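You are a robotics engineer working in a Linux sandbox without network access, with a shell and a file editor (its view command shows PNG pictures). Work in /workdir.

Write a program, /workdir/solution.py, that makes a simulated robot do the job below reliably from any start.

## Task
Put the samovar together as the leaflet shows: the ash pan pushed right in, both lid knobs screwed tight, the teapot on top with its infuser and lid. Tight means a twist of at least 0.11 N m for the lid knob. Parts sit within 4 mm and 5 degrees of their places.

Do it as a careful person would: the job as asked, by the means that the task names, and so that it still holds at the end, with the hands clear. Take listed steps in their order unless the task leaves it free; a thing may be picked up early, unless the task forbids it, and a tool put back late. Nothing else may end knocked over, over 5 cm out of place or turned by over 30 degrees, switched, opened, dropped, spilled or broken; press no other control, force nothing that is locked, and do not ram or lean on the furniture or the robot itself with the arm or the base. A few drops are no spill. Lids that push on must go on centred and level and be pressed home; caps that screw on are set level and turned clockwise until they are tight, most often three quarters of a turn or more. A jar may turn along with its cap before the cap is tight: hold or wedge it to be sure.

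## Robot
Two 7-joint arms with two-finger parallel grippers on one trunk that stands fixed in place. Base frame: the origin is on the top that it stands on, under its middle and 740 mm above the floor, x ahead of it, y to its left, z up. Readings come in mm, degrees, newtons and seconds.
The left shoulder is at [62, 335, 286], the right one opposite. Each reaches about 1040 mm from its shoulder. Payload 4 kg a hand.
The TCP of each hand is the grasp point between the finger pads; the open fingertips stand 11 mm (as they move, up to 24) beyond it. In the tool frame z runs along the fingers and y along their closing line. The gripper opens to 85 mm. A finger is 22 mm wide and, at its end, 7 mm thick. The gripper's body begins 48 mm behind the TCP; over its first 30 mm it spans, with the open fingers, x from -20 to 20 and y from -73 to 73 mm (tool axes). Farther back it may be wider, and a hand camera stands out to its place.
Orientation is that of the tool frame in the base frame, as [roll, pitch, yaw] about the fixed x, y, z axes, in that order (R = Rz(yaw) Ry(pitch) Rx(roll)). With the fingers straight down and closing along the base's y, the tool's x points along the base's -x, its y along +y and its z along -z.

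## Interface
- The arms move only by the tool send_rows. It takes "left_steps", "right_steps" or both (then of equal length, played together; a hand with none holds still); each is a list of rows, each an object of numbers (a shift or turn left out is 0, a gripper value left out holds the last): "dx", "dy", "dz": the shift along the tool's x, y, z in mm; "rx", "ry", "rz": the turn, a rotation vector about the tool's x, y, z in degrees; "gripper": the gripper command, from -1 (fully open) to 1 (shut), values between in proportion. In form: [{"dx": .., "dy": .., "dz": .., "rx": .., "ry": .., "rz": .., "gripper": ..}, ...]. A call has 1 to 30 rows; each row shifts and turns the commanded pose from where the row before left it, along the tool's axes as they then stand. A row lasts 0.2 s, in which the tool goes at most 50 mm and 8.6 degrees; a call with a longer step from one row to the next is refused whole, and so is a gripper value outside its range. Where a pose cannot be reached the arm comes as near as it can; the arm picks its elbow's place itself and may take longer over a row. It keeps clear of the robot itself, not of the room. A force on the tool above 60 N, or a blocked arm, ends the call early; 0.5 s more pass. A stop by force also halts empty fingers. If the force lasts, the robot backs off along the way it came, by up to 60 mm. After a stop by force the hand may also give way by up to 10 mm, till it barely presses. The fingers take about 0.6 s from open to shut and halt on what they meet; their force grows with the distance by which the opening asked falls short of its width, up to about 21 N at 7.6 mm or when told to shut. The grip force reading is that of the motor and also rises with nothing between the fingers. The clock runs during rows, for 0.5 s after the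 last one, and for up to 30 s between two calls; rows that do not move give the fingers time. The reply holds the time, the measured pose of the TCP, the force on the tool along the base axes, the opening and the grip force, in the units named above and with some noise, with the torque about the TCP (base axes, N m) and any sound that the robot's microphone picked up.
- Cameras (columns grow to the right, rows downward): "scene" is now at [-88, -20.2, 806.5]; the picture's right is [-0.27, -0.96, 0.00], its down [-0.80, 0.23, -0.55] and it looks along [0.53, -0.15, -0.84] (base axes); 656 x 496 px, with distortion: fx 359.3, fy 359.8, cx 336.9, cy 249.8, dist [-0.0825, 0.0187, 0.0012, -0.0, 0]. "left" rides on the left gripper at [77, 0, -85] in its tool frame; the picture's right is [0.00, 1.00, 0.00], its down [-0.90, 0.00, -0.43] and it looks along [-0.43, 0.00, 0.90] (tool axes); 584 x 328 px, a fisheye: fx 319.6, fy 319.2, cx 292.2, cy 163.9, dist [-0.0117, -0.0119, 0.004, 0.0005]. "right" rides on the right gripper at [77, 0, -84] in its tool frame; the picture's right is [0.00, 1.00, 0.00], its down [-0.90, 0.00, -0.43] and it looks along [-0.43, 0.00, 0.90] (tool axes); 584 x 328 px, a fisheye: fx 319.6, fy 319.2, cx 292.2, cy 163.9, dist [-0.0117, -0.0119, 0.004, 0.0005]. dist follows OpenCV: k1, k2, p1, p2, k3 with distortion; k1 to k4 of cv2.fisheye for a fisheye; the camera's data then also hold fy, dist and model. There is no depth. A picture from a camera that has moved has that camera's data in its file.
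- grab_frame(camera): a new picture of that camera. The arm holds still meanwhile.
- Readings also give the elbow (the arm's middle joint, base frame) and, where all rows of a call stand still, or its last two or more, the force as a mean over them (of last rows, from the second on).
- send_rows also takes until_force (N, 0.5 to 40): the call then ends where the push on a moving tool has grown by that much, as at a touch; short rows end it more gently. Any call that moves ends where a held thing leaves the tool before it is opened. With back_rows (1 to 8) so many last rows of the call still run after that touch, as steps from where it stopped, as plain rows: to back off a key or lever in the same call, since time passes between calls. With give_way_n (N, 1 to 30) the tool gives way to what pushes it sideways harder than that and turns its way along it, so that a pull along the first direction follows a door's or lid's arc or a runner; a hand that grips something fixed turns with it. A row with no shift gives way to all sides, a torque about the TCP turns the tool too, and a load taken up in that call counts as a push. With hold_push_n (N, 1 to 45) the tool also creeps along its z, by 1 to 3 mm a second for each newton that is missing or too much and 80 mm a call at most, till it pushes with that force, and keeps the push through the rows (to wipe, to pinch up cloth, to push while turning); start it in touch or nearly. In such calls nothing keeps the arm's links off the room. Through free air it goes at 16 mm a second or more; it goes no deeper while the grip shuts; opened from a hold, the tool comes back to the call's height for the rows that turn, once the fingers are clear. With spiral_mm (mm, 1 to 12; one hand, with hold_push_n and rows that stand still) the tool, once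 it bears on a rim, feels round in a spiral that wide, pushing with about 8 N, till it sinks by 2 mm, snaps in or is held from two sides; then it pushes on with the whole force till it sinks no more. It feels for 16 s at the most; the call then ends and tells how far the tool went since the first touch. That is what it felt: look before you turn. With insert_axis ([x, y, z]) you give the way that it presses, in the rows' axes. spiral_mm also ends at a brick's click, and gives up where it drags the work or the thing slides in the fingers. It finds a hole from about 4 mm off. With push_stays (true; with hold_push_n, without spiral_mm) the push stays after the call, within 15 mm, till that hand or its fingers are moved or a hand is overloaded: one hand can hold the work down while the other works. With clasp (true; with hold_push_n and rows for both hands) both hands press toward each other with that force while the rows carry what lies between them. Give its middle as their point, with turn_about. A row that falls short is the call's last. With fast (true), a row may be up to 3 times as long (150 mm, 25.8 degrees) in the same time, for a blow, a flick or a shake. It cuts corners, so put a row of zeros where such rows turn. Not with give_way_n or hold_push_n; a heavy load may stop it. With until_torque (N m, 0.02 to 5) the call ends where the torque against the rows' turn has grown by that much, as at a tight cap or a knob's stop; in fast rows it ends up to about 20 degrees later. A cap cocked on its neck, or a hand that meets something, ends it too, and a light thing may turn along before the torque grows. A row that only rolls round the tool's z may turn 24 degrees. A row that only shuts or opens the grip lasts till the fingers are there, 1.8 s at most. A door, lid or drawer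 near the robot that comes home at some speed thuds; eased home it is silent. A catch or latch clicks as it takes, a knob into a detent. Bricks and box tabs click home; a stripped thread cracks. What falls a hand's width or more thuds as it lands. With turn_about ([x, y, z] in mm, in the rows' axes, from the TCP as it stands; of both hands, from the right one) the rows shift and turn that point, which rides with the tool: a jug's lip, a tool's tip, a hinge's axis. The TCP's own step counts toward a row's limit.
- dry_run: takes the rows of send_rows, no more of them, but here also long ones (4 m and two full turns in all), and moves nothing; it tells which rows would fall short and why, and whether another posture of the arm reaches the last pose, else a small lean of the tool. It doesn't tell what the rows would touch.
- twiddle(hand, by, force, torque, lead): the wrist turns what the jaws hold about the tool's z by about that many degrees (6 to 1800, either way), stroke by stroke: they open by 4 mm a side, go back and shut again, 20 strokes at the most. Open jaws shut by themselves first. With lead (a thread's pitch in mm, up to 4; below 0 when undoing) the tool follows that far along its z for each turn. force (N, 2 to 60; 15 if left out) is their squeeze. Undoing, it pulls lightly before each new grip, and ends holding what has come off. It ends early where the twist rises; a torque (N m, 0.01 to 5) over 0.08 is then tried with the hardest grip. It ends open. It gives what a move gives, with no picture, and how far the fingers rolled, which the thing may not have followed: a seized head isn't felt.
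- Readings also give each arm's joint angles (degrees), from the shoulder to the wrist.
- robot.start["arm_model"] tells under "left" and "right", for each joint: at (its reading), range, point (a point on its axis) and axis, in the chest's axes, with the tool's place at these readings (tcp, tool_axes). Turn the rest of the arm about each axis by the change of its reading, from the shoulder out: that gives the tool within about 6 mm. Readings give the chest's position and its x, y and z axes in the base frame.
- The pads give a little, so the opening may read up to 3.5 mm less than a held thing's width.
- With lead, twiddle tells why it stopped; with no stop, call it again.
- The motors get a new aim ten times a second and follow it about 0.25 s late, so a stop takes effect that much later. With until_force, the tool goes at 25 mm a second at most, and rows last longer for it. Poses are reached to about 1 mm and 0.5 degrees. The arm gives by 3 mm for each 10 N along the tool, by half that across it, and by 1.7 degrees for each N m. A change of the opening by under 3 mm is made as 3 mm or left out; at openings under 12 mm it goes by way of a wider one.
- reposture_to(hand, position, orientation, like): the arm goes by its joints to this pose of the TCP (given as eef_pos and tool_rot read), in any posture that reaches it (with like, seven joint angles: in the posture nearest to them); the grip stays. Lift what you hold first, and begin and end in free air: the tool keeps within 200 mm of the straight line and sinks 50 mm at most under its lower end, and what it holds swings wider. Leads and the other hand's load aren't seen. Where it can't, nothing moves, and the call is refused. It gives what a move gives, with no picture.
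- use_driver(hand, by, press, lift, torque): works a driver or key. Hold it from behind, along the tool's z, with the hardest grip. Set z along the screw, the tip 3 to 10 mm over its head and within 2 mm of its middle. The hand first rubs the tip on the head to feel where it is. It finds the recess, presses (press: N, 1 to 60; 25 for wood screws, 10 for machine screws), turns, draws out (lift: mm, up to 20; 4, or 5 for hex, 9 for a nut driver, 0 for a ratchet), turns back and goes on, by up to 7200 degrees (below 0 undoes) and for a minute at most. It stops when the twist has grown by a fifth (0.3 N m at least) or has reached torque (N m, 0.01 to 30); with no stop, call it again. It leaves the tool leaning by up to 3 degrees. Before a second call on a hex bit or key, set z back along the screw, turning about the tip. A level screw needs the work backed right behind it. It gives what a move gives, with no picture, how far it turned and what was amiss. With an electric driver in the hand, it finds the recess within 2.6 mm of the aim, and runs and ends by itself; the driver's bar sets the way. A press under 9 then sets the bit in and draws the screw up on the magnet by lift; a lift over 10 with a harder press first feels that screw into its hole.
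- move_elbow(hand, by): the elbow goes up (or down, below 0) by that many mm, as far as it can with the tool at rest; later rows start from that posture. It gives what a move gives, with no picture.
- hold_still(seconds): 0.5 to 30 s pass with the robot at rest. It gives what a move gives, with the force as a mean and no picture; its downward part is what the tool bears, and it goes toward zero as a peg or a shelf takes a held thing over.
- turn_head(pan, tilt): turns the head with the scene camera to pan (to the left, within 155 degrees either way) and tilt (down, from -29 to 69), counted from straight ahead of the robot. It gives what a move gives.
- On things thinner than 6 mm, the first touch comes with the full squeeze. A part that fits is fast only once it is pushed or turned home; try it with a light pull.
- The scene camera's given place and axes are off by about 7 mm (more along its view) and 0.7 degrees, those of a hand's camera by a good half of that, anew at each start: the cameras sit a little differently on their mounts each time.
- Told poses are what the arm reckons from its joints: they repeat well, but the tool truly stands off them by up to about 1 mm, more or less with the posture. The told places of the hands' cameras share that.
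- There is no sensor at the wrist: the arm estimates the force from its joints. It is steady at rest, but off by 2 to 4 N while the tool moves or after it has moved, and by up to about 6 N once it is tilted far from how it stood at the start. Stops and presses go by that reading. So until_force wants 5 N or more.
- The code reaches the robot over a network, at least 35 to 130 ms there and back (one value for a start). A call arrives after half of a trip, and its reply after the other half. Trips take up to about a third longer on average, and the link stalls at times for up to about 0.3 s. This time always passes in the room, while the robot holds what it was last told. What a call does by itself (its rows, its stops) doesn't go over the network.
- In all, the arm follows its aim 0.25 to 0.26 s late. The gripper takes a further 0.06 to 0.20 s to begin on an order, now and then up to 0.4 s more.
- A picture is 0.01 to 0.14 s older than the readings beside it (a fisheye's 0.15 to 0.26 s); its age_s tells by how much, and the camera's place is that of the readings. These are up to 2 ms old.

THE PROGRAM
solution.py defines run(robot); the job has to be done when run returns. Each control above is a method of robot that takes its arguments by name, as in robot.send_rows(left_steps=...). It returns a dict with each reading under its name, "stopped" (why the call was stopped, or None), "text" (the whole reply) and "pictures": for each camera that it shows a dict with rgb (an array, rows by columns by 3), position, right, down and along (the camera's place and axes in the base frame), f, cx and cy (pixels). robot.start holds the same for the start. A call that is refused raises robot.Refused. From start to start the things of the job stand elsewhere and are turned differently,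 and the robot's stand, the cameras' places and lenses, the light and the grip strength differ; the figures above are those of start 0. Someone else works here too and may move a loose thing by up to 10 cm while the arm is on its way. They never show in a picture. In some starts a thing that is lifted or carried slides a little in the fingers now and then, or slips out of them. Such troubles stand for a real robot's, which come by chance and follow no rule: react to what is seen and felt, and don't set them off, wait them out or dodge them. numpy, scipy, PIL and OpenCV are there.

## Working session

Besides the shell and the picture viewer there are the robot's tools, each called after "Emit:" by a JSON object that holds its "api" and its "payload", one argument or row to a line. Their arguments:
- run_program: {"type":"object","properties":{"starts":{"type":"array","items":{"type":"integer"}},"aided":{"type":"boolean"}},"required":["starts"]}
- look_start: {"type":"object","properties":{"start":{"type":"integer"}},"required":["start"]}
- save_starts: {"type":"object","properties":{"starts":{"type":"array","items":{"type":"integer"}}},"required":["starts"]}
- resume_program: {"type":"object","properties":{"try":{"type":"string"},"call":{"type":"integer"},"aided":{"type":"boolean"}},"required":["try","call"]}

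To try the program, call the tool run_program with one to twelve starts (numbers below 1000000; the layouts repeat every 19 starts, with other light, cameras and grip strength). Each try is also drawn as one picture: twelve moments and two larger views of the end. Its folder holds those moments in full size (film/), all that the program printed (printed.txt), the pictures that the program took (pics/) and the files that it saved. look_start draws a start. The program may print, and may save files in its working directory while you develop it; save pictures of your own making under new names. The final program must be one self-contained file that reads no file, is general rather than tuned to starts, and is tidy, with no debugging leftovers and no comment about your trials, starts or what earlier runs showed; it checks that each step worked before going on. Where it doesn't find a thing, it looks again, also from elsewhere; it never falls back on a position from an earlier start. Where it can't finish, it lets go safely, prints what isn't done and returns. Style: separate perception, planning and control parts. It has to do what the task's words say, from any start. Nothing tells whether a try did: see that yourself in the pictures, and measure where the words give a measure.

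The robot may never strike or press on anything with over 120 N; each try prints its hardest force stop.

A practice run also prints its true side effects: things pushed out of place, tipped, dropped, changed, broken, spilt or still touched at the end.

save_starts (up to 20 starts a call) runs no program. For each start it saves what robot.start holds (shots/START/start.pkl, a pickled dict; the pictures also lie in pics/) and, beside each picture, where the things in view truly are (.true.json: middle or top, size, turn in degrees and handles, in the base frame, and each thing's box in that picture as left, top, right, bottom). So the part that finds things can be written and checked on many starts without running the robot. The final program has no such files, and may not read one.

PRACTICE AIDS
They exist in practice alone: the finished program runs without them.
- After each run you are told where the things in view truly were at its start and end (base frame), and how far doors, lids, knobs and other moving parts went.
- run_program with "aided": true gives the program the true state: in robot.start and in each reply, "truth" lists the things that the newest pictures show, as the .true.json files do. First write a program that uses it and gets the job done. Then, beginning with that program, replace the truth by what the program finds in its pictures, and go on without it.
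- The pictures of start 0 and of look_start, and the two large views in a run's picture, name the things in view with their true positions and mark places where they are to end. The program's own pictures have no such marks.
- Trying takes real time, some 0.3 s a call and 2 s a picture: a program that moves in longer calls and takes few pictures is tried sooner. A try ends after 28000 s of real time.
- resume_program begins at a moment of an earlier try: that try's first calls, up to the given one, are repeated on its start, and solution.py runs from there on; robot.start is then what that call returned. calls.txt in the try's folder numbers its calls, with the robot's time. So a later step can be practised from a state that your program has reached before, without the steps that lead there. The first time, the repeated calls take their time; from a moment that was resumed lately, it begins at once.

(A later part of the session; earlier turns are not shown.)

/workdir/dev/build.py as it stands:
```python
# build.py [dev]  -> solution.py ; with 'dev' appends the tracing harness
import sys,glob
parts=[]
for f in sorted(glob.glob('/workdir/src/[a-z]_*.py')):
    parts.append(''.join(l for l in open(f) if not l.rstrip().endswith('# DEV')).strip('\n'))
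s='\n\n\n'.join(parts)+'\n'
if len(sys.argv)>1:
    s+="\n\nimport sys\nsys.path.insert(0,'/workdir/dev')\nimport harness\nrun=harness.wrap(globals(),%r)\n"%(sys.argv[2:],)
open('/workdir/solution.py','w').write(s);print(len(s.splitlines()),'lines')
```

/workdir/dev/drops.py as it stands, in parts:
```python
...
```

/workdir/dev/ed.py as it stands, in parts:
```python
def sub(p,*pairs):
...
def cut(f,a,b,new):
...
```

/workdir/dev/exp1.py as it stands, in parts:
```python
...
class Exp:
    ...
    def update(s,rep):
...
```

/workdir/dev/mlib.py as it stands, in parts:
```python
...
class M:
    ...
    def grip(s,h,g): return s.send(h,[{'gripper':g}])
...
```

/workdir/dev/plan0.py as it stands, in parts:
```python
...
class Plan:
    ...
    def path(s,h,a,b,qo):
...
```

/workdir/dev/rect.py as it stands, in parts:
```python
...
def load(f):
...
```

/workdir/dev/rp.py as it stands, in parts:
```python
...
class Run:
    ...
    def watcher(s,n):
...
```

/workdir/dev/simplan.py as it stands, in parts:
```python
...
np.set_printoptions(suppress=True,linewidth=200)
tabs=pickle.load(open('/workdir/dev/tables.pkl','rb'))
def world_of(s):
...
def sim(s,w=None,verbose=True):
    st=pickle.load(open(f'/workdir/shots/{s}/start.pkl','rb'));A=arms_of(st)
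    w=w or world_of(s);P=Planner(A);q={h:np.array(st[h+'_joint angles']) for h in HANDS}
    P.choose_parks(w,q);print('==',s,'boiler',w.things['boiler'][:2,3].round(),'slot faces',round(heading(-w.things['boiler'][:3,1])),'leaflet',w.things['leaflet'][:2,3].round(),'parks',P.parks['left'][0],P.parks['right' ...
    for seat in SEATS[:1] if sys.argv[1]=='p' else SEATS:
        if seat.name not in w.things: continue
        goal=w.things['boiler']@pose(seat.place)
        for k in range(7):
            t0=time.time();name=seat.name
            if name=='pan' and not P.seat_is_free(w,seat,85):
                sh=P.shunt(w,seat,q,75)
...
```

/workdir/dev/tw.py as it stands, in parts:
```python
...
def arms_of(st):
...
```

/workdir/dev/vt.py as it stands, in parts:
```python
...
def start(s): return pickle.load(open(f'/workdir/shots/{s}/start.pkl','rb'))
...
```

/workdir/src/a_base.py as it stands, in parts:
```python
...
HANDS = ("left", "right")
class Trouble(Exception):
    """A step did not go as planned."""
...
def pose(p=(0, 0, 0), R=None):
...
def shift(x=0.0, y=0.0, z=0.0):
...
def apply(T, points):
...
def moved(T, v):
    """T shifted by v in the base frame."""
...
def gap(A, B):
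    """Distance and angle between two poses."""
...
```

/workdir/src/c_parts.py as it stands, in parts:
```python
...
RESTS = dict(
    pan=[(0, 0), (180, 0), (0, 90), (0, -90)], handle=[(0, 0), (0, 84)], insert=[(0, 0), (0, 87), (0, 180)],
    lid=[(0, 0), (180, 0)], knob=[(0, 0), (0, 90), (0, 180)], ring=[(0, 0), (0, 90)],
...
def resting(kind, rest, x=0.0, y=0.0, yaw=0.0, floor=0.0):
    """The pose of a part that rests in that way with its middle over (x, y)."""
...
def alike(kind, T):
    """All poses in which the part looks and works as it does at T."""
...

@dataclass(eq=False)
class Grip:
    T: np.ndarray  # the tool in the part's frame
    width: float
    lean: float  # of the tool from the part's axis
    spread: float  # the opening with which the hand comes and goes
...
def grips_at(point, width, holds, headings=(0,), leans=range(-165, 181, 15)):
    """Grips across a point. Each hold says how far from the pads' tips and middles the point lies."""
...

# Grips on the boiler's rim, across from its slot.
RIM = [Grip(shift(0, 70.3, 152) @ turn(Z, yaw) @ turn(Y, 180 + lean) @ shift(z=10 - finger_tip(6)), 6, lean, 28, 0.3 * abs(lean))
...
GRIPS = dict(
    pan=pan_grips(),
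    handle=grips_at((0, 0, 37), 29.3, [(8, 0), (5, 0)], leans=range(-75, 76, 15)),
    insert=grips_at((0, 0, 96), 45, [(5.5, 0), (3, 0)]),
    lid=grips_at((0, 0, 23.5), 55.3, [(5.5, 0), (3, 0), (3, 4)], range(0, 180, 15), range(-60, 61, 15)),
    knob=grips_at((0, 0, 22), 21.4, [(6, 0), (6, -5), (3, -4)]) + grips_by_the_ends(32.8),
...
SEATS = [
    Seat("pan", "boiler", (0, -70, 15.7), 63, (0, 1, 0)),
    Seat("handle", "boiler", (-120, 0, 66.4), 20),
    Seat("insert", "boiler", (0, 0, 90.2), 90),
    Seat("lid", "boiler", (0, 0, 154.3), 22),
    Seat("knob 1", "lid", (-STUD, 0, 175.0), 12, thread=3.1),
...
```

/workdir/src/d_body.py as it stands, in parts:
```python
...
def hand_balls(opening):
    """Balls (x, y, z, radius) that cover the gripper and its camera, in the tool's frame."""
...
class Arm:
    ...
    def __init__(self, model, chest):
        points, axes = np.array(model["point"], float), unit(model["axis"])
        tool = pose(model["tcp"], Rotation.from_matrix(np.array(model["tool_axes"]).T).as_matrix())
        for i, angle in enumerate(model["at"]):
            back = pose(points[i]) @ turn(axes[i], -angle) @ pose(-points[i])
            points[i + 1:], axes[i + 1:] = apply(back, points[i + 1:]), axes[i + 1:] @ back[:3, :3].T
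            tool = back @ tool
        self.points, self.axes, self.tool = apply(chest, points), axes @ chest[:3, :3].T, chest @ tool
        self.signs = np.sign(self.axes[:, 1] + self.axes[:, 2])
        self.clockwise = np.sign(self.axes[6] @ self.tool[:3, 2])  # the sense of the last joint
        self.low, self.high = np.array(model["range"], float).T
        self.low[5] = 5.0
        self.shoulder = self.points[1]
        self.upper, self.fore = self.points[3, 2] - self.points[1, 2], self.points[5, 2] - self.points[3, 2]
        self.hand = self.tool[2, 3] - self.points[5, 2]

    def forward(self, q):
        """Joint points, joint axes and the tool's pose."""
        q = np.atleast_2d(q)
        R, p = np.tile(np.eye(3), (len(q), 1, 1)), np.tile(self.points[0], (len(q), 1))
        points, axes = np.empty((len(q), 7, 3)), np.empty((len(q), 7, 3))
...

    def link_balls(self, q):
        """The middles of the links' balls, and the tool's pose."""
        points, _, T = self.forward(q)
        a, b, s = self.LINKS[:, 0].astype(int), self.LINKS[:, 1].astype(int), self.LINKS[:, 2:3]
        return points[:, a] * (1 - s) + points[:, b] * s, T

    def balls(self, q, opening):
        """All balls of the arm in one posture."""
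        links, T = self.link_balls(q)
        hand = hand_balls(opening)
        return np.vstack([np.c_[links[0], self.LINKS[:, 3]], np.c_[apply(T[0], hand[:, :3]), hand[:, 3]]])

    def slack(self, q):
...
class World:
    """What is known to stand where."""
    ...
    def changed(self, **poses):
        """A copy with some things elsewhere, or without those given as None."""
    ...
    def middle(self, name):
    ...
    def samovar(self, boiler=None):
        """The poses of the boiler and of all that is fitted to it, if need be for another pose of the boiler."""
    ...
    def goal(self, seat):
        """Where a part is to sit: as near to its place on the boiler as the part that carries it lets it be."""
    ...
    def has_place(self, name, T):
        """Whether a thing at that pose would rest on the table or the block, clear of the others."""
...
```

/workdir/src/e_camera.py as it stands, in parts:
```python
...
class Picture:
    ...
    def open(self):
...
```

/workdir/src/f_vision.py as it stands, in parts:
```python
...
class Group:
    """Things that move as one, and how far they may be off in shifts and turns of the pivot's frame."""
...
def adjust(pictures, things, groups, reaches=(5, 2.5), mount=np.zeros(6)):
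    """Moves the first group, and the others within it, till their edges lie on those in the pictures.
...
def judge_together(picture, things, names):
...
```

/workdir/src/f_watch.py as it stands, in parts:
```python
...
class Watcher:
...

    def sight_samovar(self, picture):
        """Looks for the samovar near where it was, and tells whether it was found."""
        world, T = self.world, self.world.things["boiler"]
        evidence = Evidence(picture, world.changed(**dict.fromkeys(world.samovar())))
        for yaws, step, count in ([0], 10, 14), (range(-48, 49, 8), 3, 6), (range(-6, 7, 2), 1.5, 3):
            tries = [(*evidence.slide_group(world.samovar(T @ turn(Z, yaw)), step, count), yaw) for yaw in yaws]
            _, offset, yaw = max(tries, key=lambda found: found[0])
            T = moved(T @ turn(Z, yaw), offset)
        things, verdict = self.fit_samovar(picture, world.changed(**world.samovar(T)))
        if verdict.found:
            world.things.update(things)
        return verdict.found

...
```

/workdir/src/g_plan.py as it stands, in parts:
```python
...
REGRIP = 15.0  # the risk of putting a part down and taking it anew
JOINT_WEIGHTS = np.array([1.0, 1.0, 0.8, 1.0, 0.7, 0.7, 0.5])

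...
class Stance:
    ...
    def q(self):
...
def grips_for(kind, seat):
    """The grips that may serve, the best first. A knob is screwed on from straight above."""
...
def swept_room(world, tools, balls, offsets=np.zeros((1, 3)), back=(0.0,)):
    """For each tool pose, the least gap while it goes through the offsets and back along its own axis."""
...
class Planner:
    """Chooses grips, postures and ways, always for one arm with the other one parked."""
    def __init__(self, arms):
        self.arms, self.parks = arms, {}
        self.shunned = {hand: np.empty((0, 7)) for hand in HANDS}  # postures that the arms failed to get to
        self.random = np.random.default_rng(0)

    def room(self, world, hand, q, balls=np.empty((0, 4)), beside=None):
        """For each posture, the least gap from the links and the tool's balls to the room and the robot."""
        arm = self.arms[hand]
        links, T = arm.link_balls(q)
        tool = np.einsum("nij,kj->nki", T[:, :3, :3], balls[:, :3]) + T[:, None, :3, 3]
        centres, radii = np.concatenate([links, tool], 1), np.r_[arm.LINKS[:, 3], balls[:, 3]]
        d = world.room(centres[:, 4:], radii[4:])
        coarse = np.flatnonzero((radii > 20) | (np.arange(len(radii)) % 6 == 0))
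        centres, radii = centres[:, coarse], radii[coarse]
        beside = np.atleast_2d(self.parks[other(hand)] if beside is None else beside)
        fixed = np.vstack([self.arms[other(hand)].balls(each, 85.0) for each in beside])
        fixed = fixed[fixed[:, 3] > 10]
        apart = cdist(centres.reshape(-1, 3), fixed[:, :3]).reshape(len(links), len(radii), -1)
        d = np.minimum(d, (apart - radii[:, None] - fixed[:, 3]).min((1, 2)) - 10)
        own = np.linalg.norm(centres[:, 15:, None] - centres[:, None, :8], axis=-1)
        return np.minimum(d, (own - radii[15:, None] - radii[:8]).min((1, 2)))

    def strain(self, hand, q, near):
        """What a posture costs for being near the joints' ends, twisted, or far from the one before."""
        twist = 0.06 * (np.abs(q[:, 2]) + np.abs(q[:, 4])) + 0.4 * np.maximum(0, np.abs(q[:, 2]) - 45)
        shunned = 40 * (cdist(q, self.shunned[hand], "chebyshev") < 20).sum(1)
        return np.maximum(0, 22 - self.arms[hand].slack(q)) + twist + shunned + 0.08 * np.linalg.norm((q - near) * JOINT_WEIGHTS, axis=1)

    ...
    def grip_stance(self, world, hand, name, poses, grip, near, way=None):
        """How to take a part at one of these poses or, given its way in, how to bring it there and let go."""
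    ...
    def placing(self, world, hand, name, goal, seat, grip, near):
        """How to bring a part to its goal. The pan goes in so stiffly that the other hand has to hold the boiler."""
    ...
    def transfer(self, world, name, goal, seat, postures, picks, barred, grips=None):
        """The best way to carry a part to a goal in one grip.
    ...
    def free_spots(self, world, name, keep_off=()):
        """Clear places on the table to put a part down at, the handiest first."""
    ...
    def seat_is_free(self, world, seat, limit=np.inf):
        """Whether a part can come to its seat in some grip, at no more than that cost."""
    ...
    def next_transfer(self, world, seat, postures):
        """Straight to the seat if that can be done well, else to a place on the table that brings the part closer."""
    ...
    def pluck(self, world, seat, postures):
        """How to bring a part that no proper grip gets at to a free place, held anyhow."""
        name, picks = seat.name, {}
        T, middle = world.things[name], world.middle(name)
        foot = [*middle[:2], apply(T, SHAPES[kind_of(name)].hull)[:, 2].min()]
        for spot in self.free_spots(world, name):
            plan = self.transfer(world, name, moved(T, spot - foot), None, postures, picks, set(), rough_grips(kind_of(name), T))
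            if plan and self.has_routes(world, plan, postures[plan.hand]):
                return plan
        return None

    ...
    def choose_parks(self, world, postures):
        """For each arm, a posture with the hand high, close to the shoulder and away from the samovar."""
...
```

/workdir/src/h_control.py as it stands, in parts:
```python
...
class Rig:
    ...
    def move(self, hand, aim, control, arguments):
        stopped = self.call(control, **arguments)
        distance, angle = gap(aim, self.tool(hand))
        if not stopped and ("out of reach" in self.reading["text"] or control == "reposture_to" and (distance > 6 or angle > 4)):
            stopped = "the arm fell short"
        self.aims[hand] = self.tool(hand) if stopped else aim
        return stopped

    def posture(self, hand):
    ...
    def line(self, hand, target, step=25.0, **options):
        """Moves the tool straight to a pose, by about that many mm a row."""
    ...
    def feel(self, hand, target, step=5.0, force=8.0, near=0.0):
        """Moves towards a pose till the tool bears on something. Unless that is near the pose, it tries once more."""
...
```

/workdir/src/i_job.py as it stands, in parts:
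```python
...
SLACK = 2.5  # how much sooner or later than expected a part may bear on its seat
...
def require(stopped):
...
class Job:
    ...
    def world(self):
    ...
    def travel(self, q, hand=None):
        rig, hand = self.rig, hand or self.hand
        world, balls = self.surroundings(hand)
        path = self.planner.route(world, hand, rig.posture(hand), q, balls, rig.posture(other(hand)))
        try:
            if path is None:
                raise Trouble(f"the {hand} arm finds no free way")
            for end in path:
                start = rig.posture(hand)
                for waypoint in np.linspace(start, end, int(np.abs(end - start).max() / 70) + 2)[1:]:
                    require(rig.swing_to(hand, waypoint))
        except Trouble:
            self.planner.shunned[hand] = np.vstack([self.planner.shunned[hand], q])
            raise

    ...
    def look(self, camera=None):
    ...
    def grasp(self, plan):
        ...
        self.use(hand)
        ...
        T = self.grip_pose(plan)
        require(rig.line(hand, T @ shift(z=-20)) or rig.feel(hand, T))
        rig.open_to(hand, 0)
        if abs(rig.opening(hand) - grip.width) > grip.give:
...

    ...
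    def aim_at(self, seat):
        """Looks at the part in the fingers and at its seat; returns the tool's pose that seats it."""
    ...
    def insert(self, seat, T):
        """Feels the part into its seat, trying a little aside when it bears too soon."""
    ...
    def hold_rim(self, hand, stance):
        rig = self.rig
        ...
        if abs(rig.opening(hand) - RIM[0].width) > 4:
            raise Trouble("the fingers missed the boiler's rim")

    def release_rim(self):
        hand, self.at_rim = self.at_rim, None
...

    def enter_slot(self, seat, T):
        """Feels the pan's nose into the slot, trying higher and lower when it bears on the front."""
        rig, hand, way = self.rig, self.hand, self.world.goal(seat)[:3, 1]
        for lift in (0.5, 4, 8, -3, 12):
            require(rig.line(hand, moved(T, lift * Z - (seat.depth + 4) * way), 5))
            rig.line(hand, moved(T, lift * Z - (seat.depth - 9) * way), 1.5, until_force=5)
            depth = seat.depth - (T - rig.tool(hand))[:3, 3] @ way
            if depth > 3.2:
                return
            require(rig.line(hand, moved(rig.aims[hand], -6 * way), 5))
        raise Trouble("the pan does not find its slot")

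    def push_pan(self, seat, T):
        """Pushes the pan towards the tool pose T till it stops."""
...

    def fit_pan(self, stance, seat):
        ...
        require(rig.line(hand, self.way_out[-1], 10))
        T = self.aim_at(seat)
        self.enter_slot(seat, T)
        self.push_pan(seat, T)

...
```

```bash
cd /workdir; cat > /tmp/e.py <<'EOF'
import sys;sys.path.insert(0,'/workdir/dev')
from ed import *
sub('c_parts.py',
 ("handle=[(0, 0), (0, 84)]","handle=[(0, 0), (0, 99)]"),
 ("""    handle=grips_at((0, 0, 37), 29.3, [(8, 0), (5, 0)], leans=range(-75, 76, 15)),
""","""    handle=handle_grips(),
"""),
 ("""# Grips on the boiler's rim""",'''def handle_grips():
    """A handle that lies flat leaves room for no more than the pads' tips or corners."""
    good = grips_at((0, 0, 37), 29.3, [(8, 0), (5, 0)], leans=range(-75, 76, 15))
    scant = grips_at((0, 0, 32), 29.3, [(3, -8)], leans=(45, -45, 60, -60, 75, -75)) + grips_at((0, 0, 35), 29.3, [(2.5, 0)], leans=(90, -90))
    return good + [replace(grip, cost=grip.cost + 12) for grip in scant]


# Grips on the boiler's rim'''))
sub('d_body.py',
 ("""        self.hand = self.tool[2, 3] - self.points[5, 2]
""","""        self.hand = self.tool[2, 3] - self.points[5, 2]
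        self.shunned = np.empty((0, 7))  # postures that the arm failed to get to, or got stuck in

    def shun(self, q):
        self.shunned = np.vstack([self.shunned, q])
"""),
 ('''    def link_balls(self, q):
        """The middles of the links' balls, and the tool's pose."""
        points, _, T = self.forward(q)
        a, b, s = self.LINKS[:, 0].astype(int), self.LINKS[:, 1].astype(int), self.LINKS[:, 2:3]
        return points[:, a] * (1 - s) + points[:, b] * s, T

    def balls(self, q, opening):
        """All balls of the arm in one posture."""
        links, T = self.link_balls(q)
        hand = hand_balls(opening)
        return np.vstack([np.c_[links[0], self.LINKS[:, 3]], np.c_[apply(T[0], hand[:, :3]), hand[:, 3]]])
''','''    def link_balls(self, q, carried=np.empty((0, 4))):
        """The middles and radii of the links' balls, and after them of those that ride with the tool."""
        points, _, T = self.forward(q)
        a, b, s = self.LINKS[:, 0].astype(int), self.LINKS[:, 1].astype(int), self.LINKS[:, 2:3]
        tool = np.einsum("nij,kj->nki", T[:, :3, :3], carried[:, :3]) + T[:, None, :3, 3]
        return np.concatenate([points[:, a] * (1 - s) + points[:, b] * s, tool], 1), np.r_[self.LINKS[:, 3], carried[:, 3]]

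    def balls(self, q, opening):
        """All balls of the arm in one posture."""
        centres, radii = self.link_balls(q, hand_balls(opening))
        return np.c_[centres[0], radii]
'''))
cut('g_plan.py','        arm = self.arms[hand]\n        links, T = arm.link_balls(q)','        beside = np.atleast_2d','''        arm = self.arms[hand]
        centres, radii = arm.link_balls(q, np.vstack([balls, BULK]))
        d = world.room(centres[:, 4:-len(BULK)], radii[4:-len(BULK)])
        coarse = np.r_[np.ones(len(arm.LINKS), bool), np.arange(len(balls)) % 6 == 0, np.ones(len(BULK), bool)]
        centres, radii = centres[:, coarse], radii[coarse]
''')
sub('g_plan.py',
 ("reshape(len(links), len(radii), -1)","reshape(len(centres), len(radii), -1)"),
 ("        self.shunned = {hand: np.empty((0, 7)) for hand in HANDS}  # postures that the arms failed to get to\n",""),
 ("self.shunned[hand]","self.arms[hand].shunned"),
 ("JOINT_WEIGHTS = ","BULK = hand_balls(85.0)[hand_balls(85.0)[:, 3] > 20]  # the bulk of a hand\nJOINT_WEIGHTS = "),
 ("""        for spot in self.free_spots(world, name):
            plan = self.transfer(world, name, moved(T""","""        for spot in self.free_spots(world, name, middle[None]):
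            plan = self.transfer(world, name, moved(T"""))
sub('h_control.py',("""            stopped = "the arm fell short"
""","""            stopped = "the arm fell short"
            self.arms[hand].shun(self.posture(hand))
"""))
sub('f_watch.py',("    def sight_samovar(self",'''    def follow_turn(self, picture, point):
        """Measures how the samovar has turned about the point at which it was gripped."""
        names = list(self.world.samovar())
        things = adjust([picture], self.world.things, [Group(names, pose(point), (0.7, 0.7, 0, 0, 0, 3))], (7, 3, 2))
        if judge_together(picture, things, names).quality > 0.35:
            self.world.things.update(things)

    def sight_samovar(self'''))
sub('i_job.py',
 ("self.planner.shunned[hand] = np.vstack([self.planner.shunned[hand], q])","rig.arms[hand].shun(q)"),
 ("""        require(rig.line(hand, T @ shift(z=-20)) or rig.feel(hand, T))
""","""        require(rig.line(hand, T @ shift(z=-20)))
        if rig.feel(hand, T, near=SLACK) and gap(rig.tool(hand), T)[0] > SLACK:
            raise Trouble(f"the fingers bear on something on their way to the {name}")
"""),
 ("""            raise Trouble("the fingers missed the boiler's rim")
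""","""            raise Trouble("the fingers missed the boiler's rim")
        self.watcher.follow_turn(self.look(hand), apply(T, (0, 0, 15)))
"""),
 ("""        T = self.aim_at(seat)
        self.enter_slot(seat, T)
        self.push_pan(seat, T)""","""        self.push_pan(seat, self.enter_slot(seat, self.aim_at(seat)))"""))
cut('i_job.py','    def enter_slot(','    def push_pan(','''    def enter_slot(self, seat, T):
        """Feels the pan's nose into the slot, trying round about when it bears on the front; returns the aim that fitted."""
        rig, hand, (across, way) = self.rig, self.hand, self.world.goal(seat)[:3, :2].T
        for aside, lift in SLOT_TRIES:
            aim = moved(T, aside * across)
            require(rig.line(hand, moved(aim, lift * Z - (seat.depth + 4) * way), 5))
            rig.line(hand, moved(aim, lift * Z - (seat.depth - 9) * way), 1.5, until_force=5)
            if seat.depth - (aim - rig.tool(hand))[:3, 3] @ way > 3.2:
                return aim
            require(rig.line(hand, moved(rig.aims[hand], -6 * way), 5))
        raise Trouble("the pan does not find its slot")

''')
sub('i_job.py',("\n\n\n@dataclass\nclass Load","\nSLOT_TRIES = [(0, 0.5), (0, 4), (3, 2), (-3, 2), (0, 8), (0, -3), (3, 7), (-3, 7), (0, 12), (6, 2), (-6, 2)]  # aside and up\n\n\n@dataclass\nclass Load"))
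EOF
python3 /tmp/e.py; cat > /tmp/t.py <<'EOF'
import sys;sys.argv=['','q']
from simplan import *
r=np.random.default_rng(1)
for s in (0,1,3,7,9):
    st=pickle.load(open(f'/workdir/shots/{s}/start.pkl','rb'));A=arms_of(st)
    w=world_of(s);P=Planner(A);q={h:np.array(st[h+'_joint angles']) for h in HANDS};P.choose_parks(w,q);q=dict(P.parks)
    w.things['pan']=w.goal(SEATS[0]);w.fitted.add('pan')
    for k in range(3):
        while True:
            T=resting('handle',(0,99),*(w.things['boiler'][:2,3]+r.normal(0,150,2)),r.random()*360)
            if w.has_place('handle',T) and T[0,3]>150: break
        t0=time.time();t=P.next_transfer(w.changed(handle=T),SEATS[1],q)
        print(s,T[:3,3].round(),t and (t.hand,t.seated,t.grip.lean,round(t.cost)),round(time.time()-t0,1))
EOF
dev/py /tmp/t.py
```

```text
0 [461. -96.  11.] None 0.2
0 [248. -76.  11.] None 0.1
0 [ 364. -107.   11.] None 0.2
1 [ 402. -203.   11.] None 0.2
1 [ 614. -164.   11.] None 0.2
1 [ 388. -173.   11.] None 0.1
3 [289. 334.  11.] ('left', False, 60, 88) 113.0
3 [267. 173.  11.] None 0.2
3 [277. 455.  11.] None 0.1
7 [487.  -1.  11.] None 0.2
7 [251.  90.  11.] None 0.2
7 [299. 192.  11.] None 0.2
9 [361. -97.  11.] None 0.1
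9 [231. 154.  11.] None 0.2
9 [480.  -3.  11.] None 0.2
```

```bash
cd /workdir; cat > /tmp/t2.py <<'EOF'
import sys;sys.argv=['','q']
from simplan import *
T=resting('handle',(0,99),500,0,0);w=World();w.things['handle']=T
print(T.round(2))
for g in GRIPS['handle']:
    if g.spread-g.width<10: continue
    tools=alike('handle',T)@g.T;k=tools[:,2,2]<0.05
    if k.any():
        t=tools[k];print(g.lean,round(g.cost),np.degrees(np.arccos(-t[:,2,2])).round(),swept_room(w.changed(handle=None),t,hand_balls(g.width)).round(1),swept_room(w,t,hand_balls(g.spread)).round(1))
EOF
dev/py /tmp/t2.py
```

```text
[[ -0.16   0.     0.99 477.18]
 [  0.     1.     0.     0.  ]
 [ -0.99   0.    -0.16  11.2 ]
 [  0.     0.     0.     1.  ]]
-75 60 [24.] [-6.2] [-4.8]
-75 66 [24.] [-3.5] [-2.1]
-60 48 [39.] [-7.5] [-6.4]
-60 54 [39.] [-5.2] [-4.]
-45 36 [54.] [-8.] [-7.1]
-45 42 [54.] [-6.2] [-5.3]
-30 24 [69.] [-7.6] [-7.]
-30 30 [69.] [-6.5] [-6.]
-15 12 [84.] [-24.5] [-24.5]
-15 18 [84.] [-24.2] [-24.2]
15 8 [84.] [-88.2] [-88.2]
15 14 [84.] [-87.9] [-87.9]
30 15 [69.] [-54.4] [-54.4]
30 21 [69.] [-53.3] [-53.3]
45 22 [54.] [-18.5] [-18.5]
45 28 [54.] [-16.7] [-16.7]
60 30 [39.] [-7.5] [-6.4]
60 36 [39.] [-5.2] [-4.]
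75 38 [24.] [-6.2] [-4.8]
75 44 [24.] [-3.5] [-2.1]
45 34 [54.] [-8.3] [-8.3]
-45 48 [54.] [2.2] [3.1]
60 42 [39.] [2.2] [3.3]
-60 60 [39.] [2.2] [3.3]
75 50 [24.] [2.4] [3.8]
-75 72 [24.] [2.4] [3.8]
90 57 [9.] [1.6] [3.1]
-90 84 [9.] [1.6] [3.1]
```

```bash
cd /workdir; cat > /tmp/t3.py <<'EOF'
import sys;sys.argv=['','q']
from simplan import *
s=0
st=pickle.load(open(f'/workdir/shots/{s}/start.pkl','rb'));A=arms_of(st)
w=world_of(s);P=Planner(A);q={h:np.array(st[h+'_joint angles']) for h in HANDS};P.choose_parks(w,q);q=dict(P.parks)
w.things['pan']=w.goal(SEATS[0]);w.fitted.add('pan')
w.things['handle']=T=resting('handle',(0,99),461,-96,30)
print(P.seat_is_free(w,SEATS[1]))
for g in grips_for('handle',SEATS[1]):
    r=[P.grip_stance(w,h,'handle',alike('handle',T),g,q[h]) for h in HANDS]
    if any(r): print(g.lean,g.cost,[x and round(x.cost) for x in r],[(x:=P.placing(w,h,'handle',w.goal(SEATS[1]),SEATS[1],g,q[h])) and round(x.cost) for h in HANDS])
print({n:(w.middle(n)-w.middle('handle')).round() for n in w.things})
EOF
dev/py /tmp/t3.py
```

```text
True
60 42.0 [24, None] [None, None]
75 49.5 [20, 20] [None, None]
-60 60.0 [22, None] [None, None]
60 62.0 [24, None] [None, None]
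75 69.5 [20, 20] [None, None]
-60 80.0 [22, None] [None, None]
{'mast': array([-510.,   96.,  356.]), 'head': array([-571.,   96.,  792.]), 'boiler': array([   4., -107.,   82.]), 'pan': array([-35., -45.,  22.]), 'handle': array([0., 0., 0.]), 'insert': array([-48.,  51.,  43.]), 'lid': array([-307.,    7.,    8.]), 'ring': array([71., 41.,  8.]), 'teapot': array([288., -33.,  28.]), 'infuser': array([ 314., -175.,   18.]), 'potlid': array([521., -33.,   8.]), 'knob 1': array([-246., -281.,    3.]), 'knob 2': array([ -22., -326.,    3.]), 'block': array([-110., -275.,    7.]), 'leaflet': array([331., 275., 125.]), 'wall': array([116., 719., 742.])}
```

```bash
cd /workdir; cat >> /tmp/t3.py <<'EOF'
import cProfile,pstats
pr=cProfile.Profile();pr.enable()
t0=time.time();t=P.next_transfer(w,SEATS[1],q);pr.disable()
print(t and (t.hand,t.seated,t.grip.lean,round(t.cost)),round(time.time()-t0,1))
pstats.Stats(pr).sort_stats('cumtime').print_stats(12)
EOF
dev/py /tmp/t3.py | tail -24 | cut -c1-150
```

```text
75 69.5 [20, 20] [None, None]
-60 80.0 [22, None] [None, None]
{'mast': array([-510.,   96.,  356.]), 'head': array([-571.,   96.,  792.]), 'boiler': array([   4., -107.,   82.]), 'pan': array([-35., -45.,  22.]),
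('left', False, 60, 86) 4.8
         3893854 function calls (3893665 primitive calls) in 4.795 seconds

   Ordered by: cumulative time
   List reduced from 297 to 12 due to restriction <12>

   ncalls  tottime  percall  cumtime  percall filename:lineno(function)
        1    0.000    0.000    4.796    4.796 /workdir/src/g_plan.py:298(next_transfer)
      3/1    0.000    0.000    4.773    4.773 /workdir/src/g_plan.py:279(series)
       63    0.008    0.000    3.591    0.057 /workdir/src/g_plan.py:187(transfer)
      586    0.033    0.000    3.546    0.006 /workdir/src/g_plan.py:146(grip_stance)
      454    0.004    0.000    3.126    0.007 /workdir/src/g_plan.py:176(placing)
       23    0.000    0.000    3.122    0.136 {built-in method builtins.next}
       23    0.000    0.000    3.121    0.136 /workdir/src/g_plan.py:265(put_downs)
      247    0.017    0.000    2.288    0.009 /workdir/src/g_plan.py:121(stance)
     1637    0.399    0.000    1.829    0.001 /workdir/src/d_body.py:200(room)
     3146    0.230    0.000    1.594    0.001 /workdir/src/d_body.py:51(forward)
      337    0.076    0.000    1.559    0.005 /workdir/src/g_plan.py:100(room)
      729    0.095    0.000    1.522    0.002 /workdir/src/d_body.py:88(refine)
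```

```bash
cd /workdir; cat > /tmp/t.py <<'EOF'
import sys;sys.argv=['','q']
from simplan import *
r=np.random.default_rng(1)
for s in (0,1,3,7,9):
    st=pickle.load(open(f'/workdir/shots/{s}/start.pkl','rb'));A=arms_of(st)
    w=world_of(s);P=Planner(A);q={h:np.array(st[h+'_joint angles']) for h in HANDS};P.choose_parks(w,q);q=dict(P.parks)
    w.things['pan']=w.goal(SEATS[0]);w.fitted.add('pan')
    for k in range(3):
        while True:
            T=resting('handle',(0,99),*(w.things['boiler'][:2,3]+r.normal(0,150,2)),r.random()*360)
            if w.has_place('handle',T) and T[0,3]>150: break
        W=w.changed(handle=T);m=W.middle('handle')
        print(s,m.round(),'room',w.changed(handle=None).room(m[None,None],0.,200.,False).round(),[(g.lean,h[0]) for g in grips_for('handle',None) for h in HANDS if P.grip_stance(W,h,'handle',alike('handle',T),g,q[h])],P.seat_is_free(W,SEATS[1]),bool(P.pluck(W,SEATS[1],q)))
EOF
dev/py /tmp/t.py
```

```text
0 [475. -78.   8.] room [33.] [] True True
0 [228. -65.   8.] room [5.] [] True True
0 [ 342. -114.    8.] room [20.] [] True True
1 [ 395. -181.    8.] room [24.] [] True True
1 [ 595. -151.    8.] room [20.] [] True False
1 [ 388. -196.    8.] room [36.] [] True True
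3 [312. 331.   8.] room [26.] [(60, 'l'), (75, 'l'), (90, 'l'), (-60, 'l'), (60, 'l'), (75, 'l'), (-75, 'l'), (90, 'l'), (-60, 'l'), (-90, 'l'), (-75, 'l'), (-90, 'l')] True True
3 [290. 169.   8.] room [3.] [] True False
3 [296. 443.   8.] room [17.] [] True False
7 [465.   5.   8.] room [33.] [] True True
7 [263.  71.   8.] room [12.] [] True True
7 [290. 171.   8.] room [16.] [] True False
9 [ 368. -119.    8.] room [28.] [] True False
9 [245. 136.   8.] room [46.] [] True True
9 [457.   1.   8.] room [57.] [] True True
```

```bash
cd /workdir; time dev/py dev/simplan.py q 1 9 14 16 2>&1 | cut -c1-150; python3 dev/build.py; python3 -c "import solution"
```

```text
== 1 boiler [ 505. -157.] slot faces -180 leaflet [751. 266.] parks 0.0 -40.0
  pan      right [350. 150.  14.] lean    0 cost  13 ( 8  4) [(1, 182), (2, 72)]  plan 4.9 route 0.2 [-0. 41. -0. 85.  0. 53. 92.] [56. 45. -0. 78.  0
     brace 6 [  10.   36.  -15.   70.    9.   76. -115.] y -28 route True
  knob 1   left  [350.  50.  10.] lean  135 cost  93 ( 6  7) [(2, 67), (2, 52)]  plan 3.1 route 0.1 [ 52.  76. -21.  34. -24.  83. 107.] [ 17.  59. -2
  NO PLAN knob 2 0.5
  joint travel time 177 bad 1
== 9 boiler [320.   4.] slot faces -159 leaflet [382. 481.] parks -30.0 -20.0
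  pan      left  [525.  75.  14.] lean    0 cost  11 ( 8  3) [(1, 129), (1, 81)]  plan 17.5 route 0.1 [ 32.  41.  -0.  85.   0.  54. -40.] [  31.   43
     brace 6 [48. 27.  0. 84. -0. 69. 63.] y -27 route True
  handle   left  [500. 100.  23.] lean   30 cost  54 (31  8) [(2, 172), (2, 80)]  plan 1.7 route 0.9 [  70.   26.  -22.  132.   84.   33. -129.] [  42
  joint travel time 159 bad 0
== 14 boiler [332. 226.] slot faces -42 leaflet [223. 586.] parks -60.0 -20.0
  pan      left  [475. 100.  14.] lean    0 cost  18 (10  8) [(1, 177), (1, 208)]  plan 11.5 route 0.1 [17. 34. -0. 99.  0. 46. 87.] [  32.   37.   -0
     brace 14 [ 15.  -6.   1. 126.   0.  61. -62.] y -32 route True
  joint travel time 193 bad 0
== 16 boiler [239. 198.] slot faces 51 leaflet [251. 638.] parks -50.0 -20.0
     brace 8 [74. 28.  0. 82. -0. 70. 67.] y -27 route True
  joint travel time 136 bad 0
2617 lines
real	1m36.194s
user	1m34.976s
sys	0m0.134s
```

Emit:
{"api": "run_program", "payload": {
  "starts": [96,104]
}}

```text
start 96: the program ran to its end; ended at 942 s after 458 calls; force stops 0; side effects: none; picture: runs/023_start96/film.png
truly, at the start (base frame, mm): samovar boiler middle [505.0, -115.0, 90.0], turned -90.0 degrees; ash pan middle [588.0, -300.0, 14.0], turned 2.0 degrees; tap handle middle [357.0, -365.0, 24.0], turned -137.0 degrees; charcoal insert middle [89.0, -217.0, 51.0], turned 123.0 degrees; boiler lid middle [222.0, -46.0, 16.0], turned -29.0 degrees; teapot ring middle [644.0, 61.0, 16.0], turned 14.0 degrees; enamel teapot middle [840.0, -120.0, 36.0], turned -168.0 degrees; tea infuser middle [644.0, -115.0, 26.0], turned 94.0 degrees; teapot lid middle [784.0, -283.0, 16.0], turned 149.0 degrees; lid knob middle [182.0, -349.0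, 11.0], turned -71.0 degrees; lid knob middle [257.0, -255.0, 11.0], turned -99.0 degrees; samovar leaflet middle [751.0, 266.0, 133.0], turned 4.0 degrees; small parts block middle [269.0, -205.0, 15.0], turned 21.0 degrees
truly, at the end (base frame, mm): samovar boiler middle [509.0, -119.0, 90.0], turned -89.0 degrees; ash pan middle [450.0, -163.0, 29.0], turned -89.0 degrees; tap handle middle [508.0, -42.0, 90.0], turned -89.0 degrees; boiler lid middle [512.0, -161.0, 170.0], turned 92.0 degrees; teapot ring middle [511.0, -162.0, 200.0], turned 0.0 degrees; enamel teapot middle [512.0, -162.0, 246.0], turned -88.0 degrees; tea infuser middle [511.0, -161.0, 268.0], turned 97.0 degrees; teapot lid middle [511.0, -161.0, 303.0], turned -150.0 degrees; lid knob middle [510.0, -106.0, 192.0], turned -11.0 degrees; lid knob middle [514.0, -216.0, 192.0], turned 23.0 degrees
Trouble: there is no way to bring the knob 2 to its seat
The samovar is assembled.

start 104: the program ran to its end; ended at 841 s after 421 calls; force stops 0; side effects: none; picture: runs/023_start104/film.png
truly, at the start (base frame, mm): samovar boiler middle [305.0, 43.0, 90.0], turned -69.0 degrees; ash pan middle [541.0, 54.0, 14.0], turned -82.0 degrees; tap handle middle [230.0, -86.0, 24.0], turned 143.0 degrees; charcoal insert middle [413.0, -110.0, 51.0], turned -40.0 degrees; boiler lid middle [73.0, -161.0, 16.0], turned -48.0 degrees; teapot ring middle [518.0, 261.0, 16.0], turned 18.0 degrees; enamel teapot middle [725.0, 276.0, 36.0], turned -99.0 degrees; tea infuser middle [695.0, 70.0, 26.0], turned 148.0 degrees; teapot lid middle [825.0, 178.0, 16.0], turned -142.0 degrees; lid knob middle [399.0, -244.0, 11.0], turned 35.0 degrees; lid knob middle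 [514.0, -124.0, 11.0], turned -64.0 degrees; small parts block middle [338.0, -213.0, 15.0], turned 39.0 degrees; samovar leaflet middle [382.0, 481.0, 133.0], turned 28.0 degrees
truly, at the end (base frame, mm): samovar boiler middle [311.0, 44.0, 90.0], turned -69.0 degrees; ash pan middle [270.0, -18.0, 29.0], turned -69.0 degrees; tap handle middle [284.0, 116.0, 90.0], turned 111.0 degrees; boiler lid middle [327.0, 5.0, 170.0], turned -71.0 degrees; teapot ring middle [326.0, 3.0, 200.0], turned -6.0 degrees; enamel teapot middle [326.0, 4.0, 246.0], turned -69.0 degrees; tea infuser middle [326.0, 3.0, 268.0], turned 123.0 degrees; teapot lid middle [326.0, 3.0, 303.0], turned 179.0 degrees; lid knob middle [310.0, 57.0, 192.0], turned -19.0 degrees; lid knob middle [345.0, -48.0, 192.0], turned -3.0 degrees; samovar leaflet middle [382.0, 481.0, 133.0], turned 28.0 degrees
The samovar is assembled.
```

View /workdir/runs/023_start96/film.png

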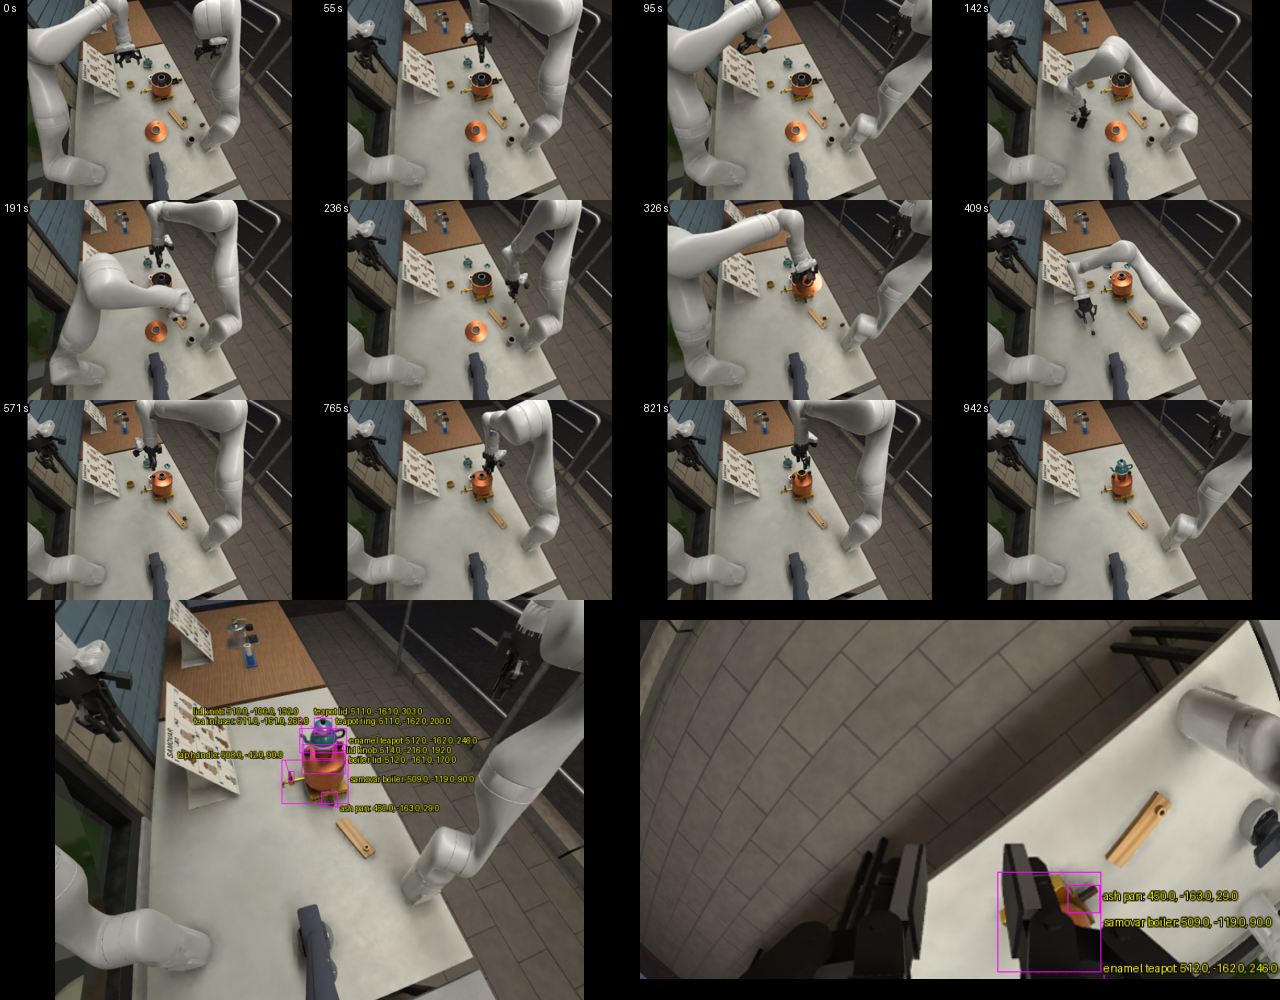

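```bash
cd /workdir; cp solution.py dev/sol_023.py; ls runs/023_start96 runs/023_start96/film; grep -n twiddle runs/023_start96/calls.txt | cut -c1-250; python3 dev/build.py dev; du -sh runs
```

```text
runs/023_start96:
calls.txt
film
film.png
pics
printed.txt
solution.py

runs/023_start96/film:
00_0s.png
01_55s.png
02_95s.png
03_142s.png
04_191s.png
05_236s.png
06_326s.png
07_409s.png
08_571s.png
09_765s.png
10_821s.png
11_942s.png
253:253 536.9 s twiddle
254:254 558.9 s twiddle
341:341 764.8 s twiddle
342:342 778.5 s twiddle
2623 lines
1.6G	runs
```

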